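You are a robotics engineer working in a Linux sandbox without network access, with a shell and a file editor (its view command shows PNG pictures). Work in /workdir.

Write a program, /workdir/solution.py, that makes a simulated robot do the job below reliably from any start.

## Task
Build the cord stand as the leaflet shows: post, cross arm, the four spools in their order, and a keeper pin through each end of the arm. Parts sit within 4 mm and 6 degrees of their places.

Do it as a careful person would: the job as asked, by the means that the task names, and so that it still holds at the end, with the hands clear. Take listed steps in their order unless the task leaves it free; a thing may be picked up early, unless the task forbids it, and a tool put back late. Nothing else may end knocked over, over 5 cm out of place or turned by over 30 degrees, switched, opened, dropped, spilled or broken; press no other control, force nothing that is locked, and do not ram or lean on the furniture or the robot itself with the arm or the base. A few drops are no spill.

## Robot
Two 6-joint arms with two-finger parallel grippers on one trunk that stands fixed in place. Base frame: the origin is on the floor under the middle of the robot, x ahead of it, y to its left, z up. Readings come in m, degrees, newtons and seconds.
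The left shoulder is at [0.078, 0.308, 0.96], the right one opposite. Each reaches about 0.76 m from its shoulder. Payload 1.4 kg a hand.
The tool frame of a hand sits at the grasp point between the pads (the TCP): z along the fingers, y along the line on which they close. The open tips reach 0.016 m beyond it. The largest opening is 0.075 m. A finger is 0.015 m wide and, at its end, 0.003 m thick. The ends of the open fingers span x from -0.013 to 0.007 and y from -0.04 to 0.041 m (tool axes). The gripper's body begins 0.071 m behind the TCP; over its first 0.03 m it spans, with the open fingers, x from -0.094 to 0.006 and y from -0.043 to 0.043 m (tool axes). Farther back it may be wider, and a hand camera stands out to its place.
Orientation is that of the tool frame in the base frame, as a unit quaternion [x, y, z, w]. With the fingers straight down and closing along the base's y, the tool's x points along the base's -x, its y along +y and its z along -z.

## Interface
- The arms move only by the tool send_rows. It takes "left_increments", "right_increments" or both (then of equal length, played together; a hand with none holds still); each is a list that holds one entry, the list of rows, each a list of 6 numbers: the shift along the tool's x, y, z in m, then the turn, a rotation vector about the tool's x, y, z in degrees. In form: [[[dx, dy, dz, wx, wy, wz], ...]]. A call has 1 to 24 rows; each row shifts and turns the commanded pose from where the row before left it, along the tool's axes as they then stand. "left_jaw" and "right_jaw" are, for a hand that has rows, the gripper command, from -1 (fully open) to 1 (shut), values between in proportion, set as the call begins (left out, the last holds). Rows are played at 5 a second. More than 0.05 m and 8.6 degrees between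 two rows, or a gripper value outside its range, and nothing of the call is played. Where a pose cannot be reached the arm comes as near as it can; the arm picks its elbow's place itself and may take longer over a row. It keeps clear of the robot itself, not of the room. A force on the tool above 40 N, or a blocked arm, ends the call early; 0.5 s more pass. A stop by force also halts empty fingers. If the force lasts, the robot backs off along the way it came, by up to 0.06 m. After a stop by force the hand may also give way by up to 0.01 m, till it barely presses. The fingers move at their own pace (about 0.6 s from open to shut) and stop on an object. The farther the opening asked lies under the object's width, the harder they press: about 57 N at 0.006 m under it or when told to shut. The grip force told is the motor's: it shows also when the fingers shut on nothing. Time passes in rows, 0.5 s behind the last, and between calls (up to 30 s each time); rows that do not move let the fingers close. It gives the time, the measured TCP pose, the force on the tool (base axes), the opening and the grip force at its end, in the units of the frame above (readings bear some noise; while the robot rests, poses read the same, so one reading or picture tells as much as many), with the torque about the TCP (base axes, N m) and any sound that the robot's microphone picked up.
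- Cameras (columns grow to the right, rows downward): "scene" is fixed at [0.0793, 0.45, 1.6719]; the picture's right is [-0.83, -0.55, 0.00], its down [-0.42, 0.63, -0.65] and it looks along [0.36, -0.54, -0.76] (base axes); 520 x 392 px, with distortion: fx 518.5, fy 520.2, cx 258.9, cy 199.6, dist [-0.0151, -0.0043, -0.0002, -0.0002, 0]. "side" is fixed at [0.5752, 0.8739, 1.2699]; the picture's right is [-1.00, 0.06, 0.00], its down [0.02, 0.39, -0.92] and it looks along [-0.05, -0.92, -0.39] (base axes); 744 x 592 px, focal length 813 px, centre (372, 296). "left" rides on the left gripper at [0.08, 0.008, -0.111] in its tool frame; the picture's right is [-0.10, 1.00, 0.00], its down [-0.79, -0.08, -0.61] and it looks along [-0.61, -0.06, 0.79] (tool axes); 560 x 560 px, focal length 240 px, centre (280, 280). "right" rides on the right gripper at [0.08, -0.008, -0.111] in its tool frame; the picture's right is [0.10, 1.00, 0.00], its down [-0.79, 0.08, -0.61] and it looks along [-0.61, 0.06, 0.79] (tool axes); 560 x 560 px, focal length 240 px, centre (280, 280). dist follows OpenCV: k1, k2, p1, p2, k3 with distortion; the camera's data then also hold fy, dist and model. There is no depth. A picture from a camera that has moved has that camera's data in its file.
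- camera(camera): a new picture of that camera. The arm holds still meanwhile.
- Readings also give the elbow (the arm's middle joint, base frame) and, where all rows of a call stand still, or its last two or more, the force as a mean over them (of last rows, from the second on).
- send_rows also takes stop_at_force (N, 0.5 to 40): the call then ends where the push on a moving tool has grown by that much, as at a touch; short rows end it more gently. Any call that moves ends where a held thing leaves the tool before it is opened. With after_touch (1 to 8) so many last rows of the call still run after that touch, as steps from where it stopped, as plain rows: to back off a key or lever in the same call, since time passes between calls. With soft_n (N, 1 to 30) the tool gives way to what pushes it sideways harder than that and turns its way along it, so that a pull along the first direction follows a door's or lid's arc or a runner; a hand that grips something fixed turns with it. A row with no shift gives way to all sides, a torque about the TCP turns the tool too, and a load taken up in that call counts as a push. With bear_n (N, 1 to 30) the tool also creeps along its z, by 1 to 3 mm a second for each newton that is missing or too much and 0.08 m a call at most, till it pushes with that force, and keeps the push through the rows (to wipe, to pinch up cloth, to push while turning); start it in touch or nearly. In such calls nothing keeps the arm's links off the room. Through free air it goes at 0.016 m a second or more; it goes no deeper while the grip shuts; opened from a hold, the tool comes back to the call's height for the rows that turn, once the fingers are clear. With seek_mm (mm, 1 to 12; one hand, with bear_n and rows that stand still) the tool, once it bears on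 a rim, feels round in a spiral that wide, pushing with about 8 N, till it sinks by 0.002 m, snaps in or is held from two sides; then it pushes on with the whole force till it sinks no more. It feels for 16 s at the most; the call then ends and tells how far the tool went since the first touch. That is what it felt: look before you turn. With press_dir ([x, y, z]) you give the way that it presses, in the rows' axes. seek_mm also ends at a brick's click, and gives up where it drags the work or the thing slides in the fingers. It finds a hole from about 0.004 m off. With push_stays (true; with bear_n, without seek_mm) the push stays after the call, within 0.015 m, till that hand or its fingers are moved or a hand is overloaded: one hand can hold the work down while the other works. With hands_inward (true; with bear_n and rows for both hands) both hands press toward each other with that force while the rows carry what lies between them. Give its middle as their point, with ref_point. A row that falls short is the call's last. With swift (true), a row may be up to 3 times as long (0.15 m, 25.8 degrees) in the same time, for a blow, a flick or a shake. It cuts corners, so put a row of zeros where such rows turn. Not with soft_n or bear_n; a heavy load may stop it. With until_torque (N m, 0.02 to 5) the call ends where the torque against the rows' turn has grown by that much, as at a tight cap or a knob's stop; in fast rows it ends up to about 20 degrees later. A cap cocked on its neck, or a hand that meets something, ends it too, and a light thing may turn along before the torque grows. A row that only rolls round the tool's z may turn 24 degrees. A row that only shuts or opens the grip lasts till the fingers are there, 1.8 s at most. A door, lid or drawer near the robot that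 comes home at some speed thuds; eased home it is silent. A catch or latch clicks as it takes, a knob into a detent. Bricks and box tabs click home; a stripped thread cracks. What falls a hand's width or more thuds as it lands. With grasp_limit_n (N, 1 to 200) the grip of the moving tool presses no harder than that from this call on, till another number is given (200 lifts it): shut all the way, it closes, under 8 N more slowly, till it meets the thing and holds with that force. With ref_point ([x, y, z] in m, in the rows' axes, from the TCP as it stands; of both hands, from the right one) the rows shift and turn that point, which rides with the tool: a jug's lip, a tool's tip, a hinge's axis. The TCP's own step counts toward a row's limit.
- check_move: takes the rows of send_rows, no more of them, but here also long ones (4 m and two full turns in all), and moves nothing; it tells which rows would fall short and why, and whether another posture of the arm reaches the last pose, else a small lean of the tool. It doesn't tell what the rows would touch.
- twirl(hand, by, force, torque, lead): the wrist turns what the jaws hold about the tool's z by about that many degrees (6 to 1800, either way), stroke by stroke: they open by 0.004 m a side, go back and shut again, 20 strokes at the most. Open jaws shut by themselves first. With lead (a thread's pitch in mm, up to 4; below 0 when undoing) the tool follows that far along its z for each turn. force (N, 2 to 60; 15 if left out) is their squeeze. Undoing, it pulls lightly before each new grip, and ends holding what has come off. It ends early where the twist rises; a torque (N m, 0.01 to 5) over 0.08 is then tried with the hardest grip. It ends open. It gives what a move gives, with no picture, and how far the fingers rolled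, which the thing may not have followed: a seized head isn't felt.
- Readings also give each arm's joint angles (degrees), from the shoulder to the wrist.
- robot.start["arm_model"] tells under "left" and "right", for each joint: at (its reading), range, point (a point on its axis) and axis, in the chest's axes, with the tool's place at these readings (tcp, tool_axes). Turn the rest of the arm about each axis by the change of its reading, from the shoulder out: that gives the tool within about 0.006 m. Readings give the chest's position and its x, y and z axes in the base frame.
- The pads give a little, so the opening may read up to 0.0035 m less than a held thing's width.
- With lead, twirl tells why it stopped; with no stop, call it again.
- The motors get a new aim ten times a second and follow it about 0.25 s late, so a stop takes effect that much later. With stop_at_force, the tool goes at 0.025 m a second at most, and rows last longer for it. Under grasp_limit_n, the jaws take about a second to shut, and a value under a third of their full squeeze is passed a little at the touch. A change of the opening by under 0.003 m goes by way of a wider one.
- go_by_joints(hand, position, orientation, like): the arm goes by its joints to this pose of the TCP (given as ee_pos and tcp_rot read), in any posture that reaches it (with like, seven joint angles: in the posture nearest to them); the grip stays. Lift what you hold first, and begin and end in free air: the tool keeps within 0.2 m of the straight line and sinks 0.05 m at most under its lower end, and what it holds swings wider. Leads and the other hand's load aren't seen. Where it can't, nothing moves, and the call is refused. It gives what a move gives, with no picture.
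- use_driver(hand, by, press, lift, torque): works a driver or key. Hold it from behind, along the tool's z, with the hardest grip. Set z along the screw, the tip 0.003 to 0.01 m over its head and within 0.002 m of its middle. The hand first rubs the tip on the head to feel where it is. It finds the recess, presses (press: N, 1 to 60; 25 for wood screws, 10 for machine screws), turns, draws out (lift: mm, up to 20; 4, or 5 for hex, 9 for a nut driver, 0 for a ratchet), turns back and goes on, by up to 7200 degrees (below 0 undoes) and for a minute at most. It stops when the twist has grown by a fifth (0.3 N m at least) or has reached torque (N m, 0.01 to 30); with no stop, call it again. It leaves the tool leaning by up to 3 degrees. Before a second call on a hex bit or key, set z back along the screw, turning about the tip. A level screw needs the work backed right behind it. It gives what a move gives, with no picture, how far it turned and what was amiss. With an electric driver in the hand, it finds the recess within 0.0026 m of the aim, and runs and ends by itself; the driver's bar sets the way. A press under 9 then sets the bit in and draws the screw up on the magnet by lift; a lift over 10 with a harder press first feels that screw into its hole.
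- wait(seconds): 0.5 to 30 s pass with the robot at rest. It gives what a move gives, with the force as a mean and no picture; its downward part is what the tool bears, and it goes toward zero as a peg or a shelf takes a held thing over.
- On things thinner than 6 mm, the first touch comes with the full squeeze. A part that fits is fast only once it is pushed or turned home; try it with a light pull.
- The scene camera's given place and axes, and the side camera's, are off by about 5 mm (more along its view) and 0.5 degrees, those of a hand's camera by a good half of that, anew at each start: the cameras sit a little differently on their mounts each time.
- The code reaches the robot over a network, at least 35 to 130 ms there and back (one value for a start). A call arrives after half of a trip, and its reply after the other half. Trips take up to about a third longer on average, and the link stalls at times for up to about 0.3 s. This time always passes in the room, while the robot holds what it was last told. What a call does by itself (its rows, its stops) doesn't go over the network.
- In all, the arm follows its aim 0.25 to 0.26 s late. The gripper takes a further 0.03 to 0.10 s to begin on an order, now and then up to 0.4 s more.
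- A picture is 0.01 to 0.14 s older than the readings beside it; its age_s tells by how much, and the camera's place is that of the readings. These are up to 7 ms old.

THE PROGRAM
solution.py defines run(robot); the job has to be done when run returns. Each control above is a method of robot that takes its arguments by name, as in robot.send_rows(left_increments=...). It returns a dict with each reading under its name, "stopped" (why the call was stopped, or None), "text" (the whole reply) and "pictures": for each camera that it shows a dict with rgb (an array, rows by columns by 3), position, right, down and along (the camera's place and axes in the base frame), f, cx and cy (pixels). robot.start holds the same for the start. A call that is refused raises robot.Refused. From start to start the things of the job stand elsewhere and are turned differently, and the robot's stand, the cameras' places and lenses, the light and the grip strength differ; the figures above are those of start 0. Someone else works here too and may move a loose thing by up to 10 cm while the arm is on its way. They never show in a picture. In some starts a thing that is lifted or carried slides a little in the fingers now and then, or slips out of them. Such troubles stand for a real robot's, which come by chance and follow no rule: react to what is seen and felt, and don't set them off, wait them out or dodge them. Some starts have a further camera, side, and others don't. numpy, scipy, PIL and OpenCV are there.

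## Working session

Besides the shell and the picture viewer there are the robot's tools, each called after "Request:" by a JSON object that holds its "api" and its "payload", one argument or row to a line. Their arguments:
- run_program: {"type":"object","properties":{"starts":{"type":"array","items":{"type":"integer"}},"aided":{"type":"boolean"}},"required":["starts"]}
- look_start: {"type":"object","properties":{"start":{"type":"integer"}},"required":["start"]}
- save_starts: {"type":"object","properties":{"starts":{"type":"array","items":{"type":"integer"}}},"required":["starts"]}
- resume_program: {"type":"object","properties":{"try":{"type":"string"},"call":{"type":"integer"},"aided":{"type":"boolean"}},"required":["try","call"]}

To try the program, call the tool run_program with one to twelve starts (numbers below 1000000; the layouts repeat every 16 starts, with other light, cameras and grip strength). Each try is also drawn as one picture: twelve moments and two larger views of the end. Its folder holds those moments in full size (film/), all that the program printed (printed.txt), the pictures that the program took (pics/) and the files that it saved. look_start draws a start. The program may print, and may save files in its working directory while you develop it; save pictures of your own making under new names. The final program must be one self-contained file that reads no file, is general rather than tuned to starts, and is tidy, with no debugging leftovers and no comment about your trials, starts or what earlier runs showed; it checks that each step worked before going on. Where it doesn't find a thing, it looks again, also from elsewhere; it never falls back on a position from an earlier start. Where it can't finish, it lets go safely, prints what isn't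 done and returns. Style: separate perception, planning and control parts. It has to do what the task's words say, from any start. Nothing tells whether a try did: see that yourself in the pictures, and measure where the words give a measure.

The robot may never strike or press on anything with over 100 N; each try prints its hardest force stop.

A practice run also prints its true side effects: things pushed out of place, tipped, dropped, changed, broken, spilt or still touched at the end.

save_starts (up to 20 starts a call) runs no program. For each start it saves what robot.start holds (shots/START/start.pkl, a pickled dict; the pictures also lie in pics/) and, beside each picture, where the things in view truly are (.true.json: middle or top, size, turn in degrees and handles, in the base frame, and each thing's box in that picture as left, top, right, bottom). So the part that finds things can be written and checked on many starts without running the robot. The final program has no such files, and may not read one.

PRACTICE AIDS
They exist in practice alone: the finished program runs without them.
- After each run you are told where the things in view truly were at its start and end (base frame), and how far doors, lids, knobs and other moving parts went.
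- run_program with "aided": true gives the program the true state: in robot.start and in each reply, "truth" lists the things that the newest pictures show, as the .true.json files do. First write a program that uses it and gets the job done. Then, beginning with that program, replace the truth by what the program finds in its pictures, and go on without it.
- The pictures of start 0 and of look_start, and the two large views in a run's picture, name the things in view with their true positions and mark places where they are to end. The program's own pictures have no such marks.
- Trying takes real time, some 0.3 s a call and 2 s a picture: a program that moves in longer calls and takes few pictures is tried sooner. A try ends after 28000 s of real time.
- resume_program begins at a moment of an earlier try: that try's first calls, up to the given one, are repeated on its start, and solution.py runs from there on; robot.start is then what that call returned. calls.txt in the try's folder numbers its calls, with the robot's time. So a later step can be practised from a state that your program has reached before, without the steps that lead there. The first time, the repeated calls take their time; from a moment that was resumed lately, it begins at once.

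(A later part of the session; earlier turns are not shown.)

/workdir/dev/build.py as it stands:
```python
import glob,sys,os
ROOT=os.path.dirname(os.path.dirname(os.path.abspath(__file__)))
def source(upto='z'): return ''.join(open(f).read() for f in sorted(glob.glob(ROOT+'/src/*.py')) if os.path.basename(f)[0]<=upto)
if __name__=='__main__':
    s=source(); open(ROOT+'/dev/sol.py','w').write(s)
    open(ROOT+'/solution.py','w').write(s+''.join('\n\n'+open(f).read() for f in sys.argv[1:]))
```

```bash
cd /workdir; python dev/build.py dev/tail.py; cat src/a_math.py src/b_shapes.py src/c_colour.py
```

```text
"""Builds the cord stand: post, cross arm, four spools and two keeper pins.

The file has four parts. Geometry holds the arms' kinematics and the parts' shapes. Perception
fits those shapes to pictures and learns from each picture where the hand truly is. Planning
chooses grasps, resting places and paths. Control drives the soft joints and runs the steps.
"""

import contextlib
import copy
import itertools

import cv2
import numpy as np
from scipy.linalg import block_diag
from scipy.spatial import ConvexHull
from scipy.spatial.transform import Rotation

MM = 1e-3
DEG = np.pi / 180
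EX, EY, EZ = np.eye(3)
ORIGIN = np.zeros(3)
POSE_UNITS = np.repeat([MM, DEG], 3)
SIDES = {"left": 1, "right": -1}


class Trouble(Exception):
    """A step did not work; it may be tried again after a new look."""


class Blocked(Trouble):
    """An arm met something and was stopped."""


# ============================================================================
# GEOMETRY
# ============================================================================
# Poses are 4 x 4 matrices. Most helpers also take stacks of them.

def unit(v):
    v = np.asarray(v, float)
    return v / (np.linalg.norm(v, axis=-1, keepdims=True) + 1e-12)


def norm(v):
    return np.linalg.norm(v, axis=-1)


def rot(vector):
    """Rotation matrix of a rotation vector."""
    return Rotation.from_rotvec(vector).as_matrix()


def spin(axis, angle):
    """Rotation matrix about the coordinate axis 0, 1 or 2."""
    angle = np.asarray(angle, float)
    i, j = (axis + 1) % 3, (axis + 2) % 3
    R = np.zeros(angle.shape + (3, 3))
    R[..., axis, axis] = 1
    R[..., i, i] = R[..., j, j] = np.cos(angle)
    R[..., j, i] = np.sin(angle)
    R[..., i, j] = -R[..., j, i]
    return R


def pose(R=np.eye(3), p=ORIGIN):
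    R, p = np.asarray(R, float), np.asarray(p, float)
    T = np.zeros(np.broadcast_shapes(R.shape[:-2], p.shape[:-1]) + (4, 4))
    T[..., :3, :3], T[..., :3, 3], T[..., 3, 3] = R, p, 1
    return T


def shift(x=0.0, y=0.0, z=0.0):
    return pose(p=(x, y, z))


def turn(axis, degrees):
    return pose(spin(axis, np.asarray(degrees) * DEG))


def inv(T):
    R = np.swapaxes(T[..., :3, :3], -1, -2)
    return pose(R, -(R @ T[..., :3, 3:])[..., 0])


def apply(T, points):
    """One point or a list of points, carried by a pose."""
    points = np.asarray(points, float)
    if points.ndim == 1:
        return T[..., :3, :3] @ points + T[..., :3, 3]
    return points @ np.swapaxes(T[..., :3, :3], -1, -2) + T[..., None, :3, 3]


def moved(T, offset):
    """The pose T carried along an offset that is given in the outer frame."""
    return pose(T[..., :3, :3], T[..., :3, 3] + offset)


def nudge(T, x):
    """The pose T shifted by x[:3] and turned by x[3:], both in its own axes."""
    return T @ pose(rot(x[..., 3:]), x[..., :3])


def gap(A, B):
    """The x with nudge(A, x) == B."""
    D = inv(A) @ B
    return np.concatenate([D[..., :3, 3], Rotation.from_matrix(D[..., :3, :3]).as_rotvec()], -1)


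def line(A, B, step=8 * MM):
    """Poses from A to B, both included, at most a step or three degrees apart."""
    x = gap(A, B)
    count = int(max(norm(x[:3]) / step, norm(x[3:]) / (3 * DEG))) + 2
    return nudge(A, np.linspace(0, 1, count)[:, None] * x)


def spread(*sigmas):
    """Covariance of a pose from three sigmas in mm and three in degrees, in its own axes."""
    return np.diag((np.array(sigmas, float) * POSE_UNITS) ** 2)


def adjoint(T):
    """Takes a small motion of the frame T, given in its own axes, into the outer frame's."""
    R = T[:3, :3]
    return np.block([[R, np.cross(T[:3, 3], R.T).T], [np.zeros((3, 3)), R]])


# ----------------------------------------------------------------------------
# Arm kinematics
# ----------------------------------------------------------------------------

REAL_JOINTS = [0, 1, 3, 4, 5, 6]


class Chain:
    """One arm: a swivel, three parallel pitch joints, a wrist yaw and a roll."""

    def __init__(self, start, side):
        model = start["arm_model"][side]
        chest = np.array(start["chest position"], float)
        at = np.array(model["at"])[REAL_JOINTS] * DEG
        point = np.array(model["point"])[REAL_JOINTS] + chest
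        axis = np.array(model["axis"])[REAL_JOINTS]
        self.limits = np.array(model["range"])[REAL_JOINTS] * DEG
        self.base = np.r_[point[0, :2], point[1, 2]]
        self.sign = np.ones(6)
        self.sign[0] = np.sign(axis[0, 2])
        plane = spin(2, self.sign[0] * at[0])
        local = (point - self.base) @ plane
        self.shoulder = local[1, 0]
        self.upper = norm(local[2] - local[1])
        fore = local[3] - local[2]
        self.fore = norm(fore)
        self.elbow_offset = np.arctan2(fore[0], fore[2]) - at[1] - at[2]
        link = plane @ spin(1, at[1:4].sum())
        self.wrist = (point[4] - point[3]) @ link[:, 2]
        self.sign[4] = np.sign(axis[4] @ link[:, 0])
        tool = np.array(model["tool_axes"]).T
        self.sign[5] = np.sign(axis[5] @ tool[:, 2])
        self.tcp = (np.array(model["tcp"]) + chest - point[3] - self.wrist * link[:, 2]) @ tool

    def frames(self, q):
        """Poses of the upper arm, the forearm, the wrist link and the tool; z runs along each."""
        swivel = spin(2, self.sign[0] * q[..., 0])
        upper = pose(swivel @ spin(1, q[..., 1]), self.base + self.shoulder * swivel[..., 0])
        fore = upper @ pose(spin(1, q[..., 2] + self.elbow_offset), self.upper * EZ)
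        wrist = fore @ pose(spin(1, q[..., 3] - self.elbow_offset), self.fore * EZ)
        hand = spin(0, self.sign[4] * (q[..., 4] - np.pi / 2)) @ spin(2, self.sign[5] * q[..., 5])
        return upper, fore, wrist, wrist @ pose(hand, self.wrist * EZ + hand @ self.tcp)

    def fk(self, q):
        return self.frames(q)[3]

    def jacobian(self, q, point=ORIGIN):
        """Per joint: the shift of a point, given in the tool frame, and the tool's turn (base axes)."""
        upper, fore, wrist, tool = self.frames(q)
        centre = apply(wrist, self.wrist * EZ)
        pivots = np.array([self.base, upper[:3, 3], fore[:3, 3], wrist[:3, 3], centre, centre])
        axes = np.array([EZ, upper[:3, 1], upper[:3, 1], upper[:3, 1], wrist[:3, 0], tool[:3, 2]])
        axes *= self.sign[:, None]
        return np.vstack([np.cross(axes, apply(tool, point) - pivots).T, axes.T])

    def ik(self, T):
        """Elbow-up joint angles for a tool pose, limits not checked; NaN beyond reach."""
        R = T[..., :3, :3]
        centre = T[..., :3, 3] - R @ self.tcp - self.base
        swivel = np.arctan2(centre[..., 1], centre[..., 0])
        R = spin(2, -swivel) @ R
        pitch = np.arctan2(R[..., 0, 2], R[..., 2, 2]) % (2 * np.pi)
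        dx = norm(centre[..., :2]) - self.shoulder - self.wrist * np.sin(pitch)
        dz = centre[..., 2] - self.wrist * np.cos(pitch)
        c = (dx * dx + dz * dz - self.upper ** 2 - self.fore ** 2) / (2 * self.upper * self.fore)
        bend = np.arccos(np.where(np.abs(c) < 1, c, np.nan))
        lean = np.arctan2(dx, dz) - np.arctan2(self.fore * np.sin(bend), self.upper + self.fore * c)
        elbow = bend - self.elbow_offset
        yaw = -np.arcsin(np.clip(R[..., 1, 2], -1, 1))
        rest = spin(0, -yaw) @ spin(1, -pitch) @ R
        return np.stack([self.sign[0] * swivel, lean, elbow, pitch - lean - elbow,
                         np.pi / 2 + self.sign[4] * yaw,
                         self.sign[5] * np.arctan2(rest[..., 1, 0], rest[..., 0, 0])], -1)

    def margin(self, q):
        """Angle left to the nearest joint limit, stretched elbow or wrist singularity."""
        left = np.minimum(q - self.limits[:, 0], self.limits[:, 1] - q).min(-1)
        left = np.minimum(left, (q[..., 2] + self.elbow_offset - 15 * DEG) / 2)
        return np.nan_to_num(np.minimum(left, 72 * DEG - np.abs(q[..., 4] - np.pi / 2)), nan=-1.0)

    def weight_torque(self, q):
        """Torque of the arm's own weight about each joint, for links of about a kilogram."""
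        upper, fore, wrist, tool = self.frames(q)
        hand = self.jacobian(q, -0.6 * self.tcp)[2] * -1.0
        out = spin(2, self.sign[0] * q[0])[:, 0]
        reach = np.array([upper[:3, 3], fore[:3, 3], wrist[:3, 3]]) @ out
        hand[1] += (reach[1] - reach[0]) / 2 + (reach[1] + reach[2]) / 2 - reach[0]
        hand[2] += (reach[2] - reach[1]) / 2
        return 9.81 * hand


# ----------------------------------------------------------------------------
# Shapes: what things look like and what room they take
# ----------------------------------------------------------------------------

(ANY, TABLE, BOARD, WOOD, PLATE, STEEL, HOLE, YELLOW, HAND,
 RED, BLACK, BLUE, GREEN, RED_CORD, BLACK_CORD, BLUE_CORD, GREEN_CORD) = range(17)
CORD = RED_CORD - RED


class Solid:
    """A convex solid, normals . x <= offsets, of one material."""

    def __init__(self, corners, stuff):
        self.hull = ConvexHull(corners)
        planes = np.unique(self.hull.equations.round(7), axis=0)
        self.normals, self.offsets = planes[:, :3], -planes[:, 3]
        self.low, self.high = corners.min(0), corners.max(0)
        self.centre = (self.low + self.high) / 2
        self.radius = norm(corners - self.centre).max()
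        self.stuff = stuff

    def entry(self, origin, rays):
        """How far each unit ray from the origin runs before it enters; inf for a miss."""
        rate = rays @ self.normals.T
        rate[np.abs(rate) < 1e-9] = 1e-9
        t = (self.offsets - self.normals @ origin) / rate
        near = np.where(rate < 0, t, -np.inf).max(1)
        far = np.where(rate < 0, np.inf, t).min(1)
        return np.where((near < far) & (near > 0), near, np.inf)

    def distance(self, points):
        """A lower bound of the distance to each point, negative inside."""
        return (points @ self.normals.T - self.offsets).max(1)

    def scatter(self, area_each, random):
        """Points strewn evenly over the surface, and their normals."""
        triangles = self.hull.points[self.hull.simplices]
        areas = np.cumsum(norm(np.cross(triangles[:, 1] - triangles[:, 0], triangles[:, 2] - triangles[:, 0]))) / 2
        face = np.searchsorted(areas, np.arange(area_each / 2, areas[-1], area_each))
        shares = random.dirichlet(np.ones(3), len(face))
        return np.einsum("ij,ijk->ik", shares, triangles[face]), self.hull.equations[face, :3]


def outline(hx, hy, r=0.0):
    """Corners of a rounded rectangle, counter-clockwise."""
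    n = 12 if r >= min(hx, hy) - 1e-9 else (4 if r > 0 else 0)
    corners = np.array([(sx * (hx - r) + r * np.cos(a), sy * (hy - r) + r * np.sin(a))
                        for k, (sx, sy) in enumerate(((1, 1), (-1, 1), (-1, -1), (1, -1)))
                        for a in (k + np.linspace(0, 1, n + 1)) * np.pi / 2])
    return corners[norm(corners - np.roll(corners, 1, 0)) > 1e-9]


def at_height(ring, z):
    return np.c_[ring, np.full(len(ring), z)]


class Shape:
    """The solids of one rigid thing, with samples of its edges and its skin. Builders take mm."""

    def __init__(self, spacing):
        self.spacing = spacing
        self.solids = []
        self._edges = []

    def _edge(self, a, b, face1, face2, out, stuff, kind):
        n = max(1, round(norm(b - a) / self.spacing))
        for t in (np.arange(n) + 0.5) / n:
            self._edges.append(np.r_[(a + t * (b - a)) * MM, unit(b - a), face1, face2, out,
                                     norm(b - a) / n * MM, stuff, kind])

    def loft(self, low, high, stuff, rims=(0, 1), sharp_top=False, edges=True):
        """The solid between two rings. A sharp top rim shows even where both its faces do."""
        every = 3 if len(low) >= 48 else 1
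        self.solids.append(Solid(np.vstack([low[::every], high[::every]]) * MM, stuff))
        if not edges:
            return
        up = unit(np.cross(low[1] - low[0], low[2] - low[1]))
        sides = unit(np.cross(np.roll(low, -1, 0) - low, high - low))
        for i, side in enumerate(sides):
            j = (i + 1) % len(low)
            if 0 in rims:
                self._edge(low[i], low[j], side, -up, side - up, stuff, 0)
            if 1 in rims:
                self._edge(high[i], high[j], side, up, side + up, stuff, sharp_top)
            if not sharp_top:
                self._edge(low[i], high[i], sides[i - 1], side, sides[i - 1] + side, stuff, 0)

    def prism(self, centre, hx, hy, z0, z1, stuff, r=0.0, taper=1.0, axes=np.eye(3), **more):
        ring = outline(hx, hy, r)
        self.loft(at_height(ring, z0) @ axes.T + centre, at_height(ring * taper, z1) @ axes.T + centre,
                  stuff, **more)

    def cylinder(self, centre, radius, z0, z1, stuff, **more):
        self.prism(centre, radius, radius, z0, z1, stuff, r=radius, **more)

    def mark(self, points, normals, stuff):
        """A closed outline on a surface, such as the mouth of a hole."""
        normals = np.broadcast_to(normals, points.shape)
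        for normal, a, b in zip(normals, points, np.roll(points, -1, 0)):
            self._edge(a, b, normal, normal, unit((a + b) / 2 - points.mean(0)), stuff, 2)

    def flat_mark(self, centre, half, r, normal, stuff):
        self.mark(at_height(outline(half, half, r)[::2 if r else 1], 0) + centre, normal, stuff)

    def done(self, grain=None):
        """Finish the shape; with a grain (mm), also sample its skin that finely."""
        s = np.array(self._edges).reshape(-1, 18)
        self.points, self.tangents, self.face1, self.face2, self.out = (s[:, i:i + 3] for i in range(0, 15, 3))
        self.lengths, self.stuff = s[:, 15], s[:, 16].astype(int)
        self.sharp, self.marked = s[:, 17] > 0, s[:, 17] > 1
        self.corners = np.vstack([solid.hull.points for solid in self.solids])
        self.low, self.high = self.corners.min(0), self.corners.max(0)
        self.centre = (self.low + self.high) / 2
        self.radius = norm(self.corners - self.centre).max()
        if grain:
            self._sample_skin(grain * MM)
        return self

    def _sample_skin(self, grain):
        random, area_each, rows = np.random.default_rng(0), grain ** 2 / 16, []
        for solid in self.solids:
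            points, normals = solid.scatter(area_each, random)
            bare = self.distance(points + 0.2 * MM * normals) > 0
            rows.append(np.c_[points, normals, np.full(len(points), solid.stuff)][bare])
        rows = np.vstack(rows)
        cells = np.c_[np.floor(rows[:, :3] / grain), np.round(rows[:, 3:])]
        _, first, cell, count = np.unique(cells, axis=0, return_index=True, return_inverse=True, return_counts=True)
        mean = np.stack([np.bincount(cell.ravel(), column) for column in rows.T], 1) / count[:, None]
        self.skin, self.skin_normals = mean[:, :3], unit(mean[:, 3:6])
        self.skin_stuff, self.skin_area = rows[first, 6].astype(int), count * area_each
        extra = np.vstack([self.points, self.skin])
        thinned = np.unique(np.floor(extra / grain), axis=0, return_index=True)[1]
        self.probes = np.vstack([np.unique(self.corners.round(6), axis=0), extra[thinned]])

    def distance(self, points, limit=0.05, floor_ease=1.0):
        """A lower bound of each point's distance, up to a limit. Floors count so many times as far."""
        least = np.full(len(points), limit)
        near = np.flatnonzero(((points > self.low - limit) & (points < self.high + limit)).all(1))
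        points = points[near]
        for solid in self.solids if len(near) else ():
            boxed = norm(np.maximum(np.maximum(solid.low - points, points - solid.high), 0))
            some = np.flatnonzero(boxed < least[near])
            if len(some):
                exact = solid.distance(points[some])
                exact = np.where(boxed[some] > 0, np.maximum(exact, boxed[some]), exact)
                exact *= floor_ease if solid.stuff in (TABLE, BOARD, PLATE) else 1
                least[near[some]] = np.minimum(least[near[some]], exact)
        return least


ALONG_X = np.column_stack([EY, EZ, EX])
AGAINST_X = np.column_stack([EZ, EY, -EX])
AGAINST_Z = np.diag([1.0, -1.0, -1.0])

# Measures of the kit in mm. The board's frame lies on its top, the foot's under its plate.
BOARD_HALF, BOARD_THICK = (120, 340), 9
FOOT_ON_BOARD, HOLDER_ON_BOARD = (-40, 0, 0), (-75, -150, 0)
PLATE_TOP, FOOT_TOP = 8, 36
POST_HALF, POST_SHOULDER, POST_TOP = 11, 104, 124
HUB_HALF, HUB_TOP, ROD_HEIGHT, ROD_RADIUS, ROD_END, PIN_HOLE = 17, 38, 27.5, 6, 124, 111
SPOOL_HALF, FLANGE_RADIUS, CORD_RADIUS = 20, 24, 22
HEAD_HALF, HEAD_RADIUS, SHAFT_RADIUS, PIN_TIP = 7.5, 6.4, 1.85, 30.5


def table_shape():
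    shape = Shape(10)
    shape.prism(np.array([150, 0, 0]), 500, 900, -40, -BOARD_THICK, TABLE, edges=False)
    return shape.done()


def board_shape():
    """The work board with its cradle strips, its pin block and the post's holder."""
    shape = Shape(4)
    shape.prism(ORIGIN, *BOARD_HALF, -BOARD_THICK, 0, BOARD, rims=(1,), sharp_top=True)
    for x, y, side in itertools.product((-60.1, 50.2), (190.3, 275.3), (-14.55, 14.55)):
        shape.prism(np.array([x + side, y, 0]), 2.85, 21.9, 0, 3, WOOD)
    shape.prism(np.array([-75.1, -252.7, 0]), 13, 44.5, 0, 24, WOOD)
    for y in (-225.2, -280.2):
        shape.flat_mark([-75.1, y, 24], 2.9, 2.9, EZ, HOLE)
    shape.prism(np.array(HOLDER_ON_BOARD), 22, 22, 0, 16, WOOD, r=3)
    return shape.done()


def foot_shape():
    shape = Shape(3)
    shape.prism(ORIGIN, 59.7, 84.6, 0, PLATE_TOP - 0.4, PLATE)
    shape.prism(ORIGIN, 30, 30, PLATE_TOP - 0.4, FOOT_TOP + 0.3, WOOD, r=3.7)
    shape.flat_mark([0, 0, FOOT_TOP + 0.3], 11.15, 0, EZ, HOLE)
    for x, y in itertools.product((-21.05, 21.05), repeat=2):
        shape.flat_mark([x, y, FOOT_TOP], 3.9, 3.9, EZ, STEEL)
    return shape.done(10)


def post_shape():
    """The frame lies in the middle of the lower end."""
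    shape = Shape(2)
    shape.prism(ORIGIN, POST_HALF, POST_HALF, 0, POST_SHOULDER + 0.3, WOOD, r=1.2)
    shape.prism(ORIGIN, 7, 7, POST_SHOULDER + 0.3, POST_TOP - 3, WOOD)
    shape.prism(ORIGIN, 7, 7, POST_TOP - 3, POST_TOP, WOOD, taper=0.76)
    return shape.done(7)


def arm_shape():
    """The frame lies in the mouth of the hub's socket, with x along the rod."""
    shape = Shape(2)
    shape.prism(ORIGIN, HUB_HALF - 0.2, HUB_HALF - 0.3, 0, HUB_TOP + 0.5, WOOD)
    shape.flat_mark(ORIGIN, 7.3, 0, -EZ, HOLE)
    centre = ROD_HEIGHT * EZ
    around = np.arange(16) * np.pi / 8
    x, y = 2.25 * np.cos(around), 2.25 * np.sin(around)
    z = np.sqrt(ROD_RADIUS ** 2 - y * y)
    for end, axes in ((1, ALONG_X), (-1, AGAINST_X)):
        shape.cylinder(centre, ROD_RADIUS, 0, ROD_END - 4.8, STEEL, axes=axes)
        shape.cylinder(centre, ROD_RADIUS, ROD_END - 4.8, ROD_END, STEEL, axes=axes, taper=0.59)
        for up in (1, -1):
            shape.mark(np.c_[x + end * PIN_HOLE, y, up * z] + centre, unit(np.c_[0 * x, y, up * z]), HOLE)
    return shape.done(7)


def spool_shape(colour):
    """The frame lies in the middle, with z along the bore."""
    shape = Shape(2.5)
    shape.cylinder(ORIGIN, CORD_RADIUS, 3 - SPOOL_HALF, SPOOL_HALF - 3, colour + CORD)
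    for end, axes in ((1, np.eye(3)), (-1, AGAINST_Z)):
        shape.cylinder(ORIGIN, FLANGE_RADIUS, SPOOL_HALF - 3, SPOOL_HALF, colour, axes=axes)
        shape.flat_mark([0, 0, end * SPOOL_HALF], 7.1, 7.1, end * EZ, HOLE)
    return shape.done(8)


def pin_shape():
    """The frame lies in the middle of the head, and the shaft runs along -z."""
    shape = Shape(1.5)
    shape.cylinder(ORIGIN, HEAD_RADIUS, 1 - HEAD_HALF, HEAD_HALF - 1, YELLOW)
    for axes in (np.eye(3), AGAINST_Z):
        shape.cylinder(ORIGIN, HEAD_RADIUS, HEAD_HALF - 1, HEAD_HALF, YELLOW, axes=axes, taper=0.84)
    shape.cylinder(ORIGIN, SHAFT_RADIUS, HEAD_HALF, PIN_TIP - 3.8, STEEL, axes=AGAINST_Z)
    shape.cylinder(ORIGIN, SHAFT_RADIUS, PIN_TIP - 3.8, PIN_TIP, STEEL, axes=AGAINST_Z, taper=0.42)
    return shape.done(3.5)


# Cross-sections of a finger in the tool frame: z, back x, front x, thickness.
FINGER = ((-70, -62, 16.7, 15.7), (-53.5, -49.9, 9.5, 20.7), (-13.1, -26.3, 7.1, 6.7), (14.6, -6.3, 6.0, 2.6))


def finger_shape(side, sections=FINGER):
    """The frame is the tool's, shifted along y into the pad's face."""
    shape = Shape(2)
    rings = [np.array([(front, thick * (side > 0), z), (back, thick * (side > 0), z),
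                       (back, -thick * (side < 0), z), (front, -thick * (side < 0), z)])
             for z, back, front, thick in sections]
    for k in range(len(rings) - 1):
        shape.loft(rings[k], rings[k + 1], HAND, rims=(1,) * (k == len(rings) - 2))
    return shape.done(7)


def block_shape(*boxes, berth=0):
    """A piece of the robot, made of boxes (x from, to, half y, z from, to) and grown by a berth."""
    shape = Shape(10)
    for x0, x1, hy, z0, z1 in boxes:
        shape.prism((x0 + x1) / 2 * EX, (x1 - x0) / 2 + berth, hy + berth, z0 - berth, z1 + berth, HAND, edges=False)
    return shape.done(None if berth else 22)


PALM_BOXES = ((-94, 16, 48, -101, -67), (-78, -10, 34, -200, -101))
CAMERA_BOXES = ((-10, 70, 8, -135, -112), (66, 96, 20, -128, -98))
LINK_BOXES = ((-40, 40, 45, -40, 300), (-50, 50, 40, -30, 285), (-70, 40, 40, -30, 105))
FINGER_SHAPES = {side: finger_shape(side) for side in (1, -1)}
PALM, CAMERA = block_shape(*PALM_BOXES), block_shape(*CAMERA_BOXES)
LINKS = [block_shape(box) for box in LINK_BOXES]
# The room that one arm leaves around the links and the hand of the other.
BERTHS = [block_shape(box, berth=28) for box in LINK_BOXES]
BERTHS.append(block_shape(*PALM_BOXES, *CAMERA_BOXES, (-35, 0, 30, -67, -5), berth=22))
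MOUNTS = {"left": pose(rot(np.array([-28.42, -31.32, 91.75]) * DEG), (0.080, 0.008, -0.1117)),
          "right": pose(rot(np.array([-30.6, -27.7, 81.1]) * DEG), (0.080, -0.008, -0.1117))}


# ============================================================================
# PERCEPTION
# ============================================================================
# A pixel's tone is its log brightness, its log red over green and its log blue over green.
# Per material: the usual tone, its spread, and the correlation of the last two.

TONES = {
    TABLE: ((5.17, 0.07, -0.24), (0.24, 0.025, 0.035), -0.3),
    BOARD: ((4.84, -0.22, 0.13), (0.24, 0.035, 0.035), -0.5),
    WOOD: ((4.83, 0.19, -0.37), (0.38, 0.056, 0.077), -0.8),
    PLATE: ((4.45, -0.04, 0.00), (0.25, 0.027, 0.030), -0.2),
    STEEL: ((4.95, -0.03, -0.04), (0.35, 0.036, 0.053), -0.7),
    HOLE: ((3.30, 0.10, -0.10), (0.45, 0.300, 0.300), 0.0),
    YELLOW: ((4.87, 0.14, -1.02), (0.30, 0.050, 0.210), -0.6),
    HAND: ((4.00, -0.01, -0.06), (0.50, 0.055, 0.075), -0.6),
    RED: ((4.11, 1.08, -0.12), (0.30, 0.120, 0.060), -0.3),
    BLACK: ((3.80, -0.01, -0.03), (0.31, 0.042, 0.058), -0.6),
    BLUE: ((4.28, -0.48, 0.61), (0.32, 0.085, 0.080), -0.7),
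    GREEN: ((4.12, -0.76, -0.64), (0.30, 0.110, 0.090), 0.4),
    RED_CORD: ((5.00, 0.45, -0.07), (0.30, 0.110, 0.032), -0.4),
    BLACK_CORD: ((4.78, -0.02, -0.04), (0.38, 0.025, 0.033), -0.3),
    BLUE_CORD: ((5.06, -0.22, 0.29), (0.30, 0.050, 0.055), -0.6),
    GREEN_CORD: ((5.00, -0.36, -0.30), (0.28, 0.070, 0.060), 0.7),
}


def usual_tone(stuff):
    return np.array(TONES[stuff][0], np.float32)


def colour_odds(tones, stuff, shaded=False):
    """Log odds that pixels show this material and not just anything; in shade, colours may be darker."""
    if stuff == ANY:
        return np.zeros(tones.shape[:-1], np.float32)
    _, sigmas, rho = TONES[stuff]
    light, red, blue = np.moveaxis((tones - usual_tone(stuff)) / np.float32(sigmas), -1, 0)
    if shaded and norm(usual_tone(stuff)[1:]) > 0.2:
        light = np.maximum(light, 0.45 * light)
    off = light ** 2 + red ** 2 + (blue - rho * red) ** 2 / (1 - rho ** 2)
    peak = float(0.05 / np.prod(sigmas) / np.sqrt(1 - rho ** 2))
    return np.log(peak * (1 + off / 4) ** -3.5 + 0.03)
```

Request:
{"api": "run_program", "payload": {
  "starts": [50,43]
}}

```text
start 50: the program ran to its end; ended at 1575 s after 930 calls; force stops 0; side effects: none; picture: runs/011_start50/film.png
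truly, at the start (base frame, m): stand post middle [0.4, -0.125, 0.811], turned -90.0 degrees; cross arm middle [0.311, -0.123, 0.759], turned 100.0 degrees; black cord spool middle [0.392, 0.332, 0.774], turned 139.0 degrees; red cord spool middle [0.311, 0.187, 0.764], turned -2.0 degrees; green cord spool middle [0.59, 0.294, 0.773], turned -86.0 degrees; blue cord spool middle [0.305, 0.109, 0.764], turned 158.0 degrees; keeper pin middle [0.329, 0.048, 0.759], turned 105.0 degrees; keeper pin middle [0.329, -0.322, 0.759], turned 54.0 degrees; stand foot middle [0.435, 0.025, 0.767], turned -90.0 degrees; blue work board middle [0.475, 0.025, 0.756], turned -90.0 degrees
truly, at the end (base frame, m): stand post middle [0.435, 0.025, 0.819], turned -90.0 degrees; cross arm middle [0.436, 0.025, 0.881], turned 90.0 degrees; black cord spool middle [0.436, 0.062, 0.887], turned -90.0 degrees; red cord spool middle [0.435, -0.012, 0.887], turned -90.0 degrees; green cord spool middle [0.436, 0.103, 0.887], turned -90.0 degrees; blue cord spool middle [0.435, -0.052, 0.887], turned 90.0 degrees; keeper pin middle [0.436, -0.086, 0.891], turned 142.0 degrees; keeper pin middle [0.436, 0.136, 0.891], turned 28.0 degrees
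The cord stand is built.

start 43: the program ran to its end; ended at 896 s after 455 calls; force stops 0; side effects: none; picture: runs/011_start43/film.png
truly, at the start (base frame, m): stand post middle [0.45, -0.225, 0.811], turned -90.0 degrees; cross arm middle [0.667, -0.256, 0.764], turned -47.0 degrees; black cord spool middle [0.594, 0.101, 0.773], turned -22.0 degrees; red cord spool middle [0.355, 0.042, 0.764], turned -137.0 degrees; green cord spool middle [0.36, 0.13, 0.764], turned 68.0 degrees; blue cord spool middle [0.497, 0.239, 0.773], turned -95.0 degrees; keeper pin middle [0.38, -0.212, 0.759], turned -161.0 degrees; keeper pin middle [0.357, -0.374, 0.759], turned 125.0 degrees; stand foot middle [0.485, -0.075, 0.767], turned -90.0 degrees; blue work board middle [0.525, -0.075, 0.756], turned -90.0 degrees
truly, at the end (base frame, m): stand post middle [0.485, -0.075, 0.819], turned -90.0 degrees; cross arm middle [0.486, -0.074, 0.881], turned -90.0 degrees; black cord spool middle [0.486, -0.037, 0.887], turned -90.0 degrees; red cord spool middle [0.486, -0.111, 0.887], turned -90.0 degrees; green cord spool middle [0.486, 0.003, 0.887], turned 90.0 degrees; blue cord spool middle [0.486, -0.151, 0.887], turned -90.0 degrees; keeper pin middle [0.485, -0.185, 0.891], turned -20.0 degrees; keeper pin middle [0.486, 0.036, 0.891], turned 93.0 degrees
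The cord stand is built.
```

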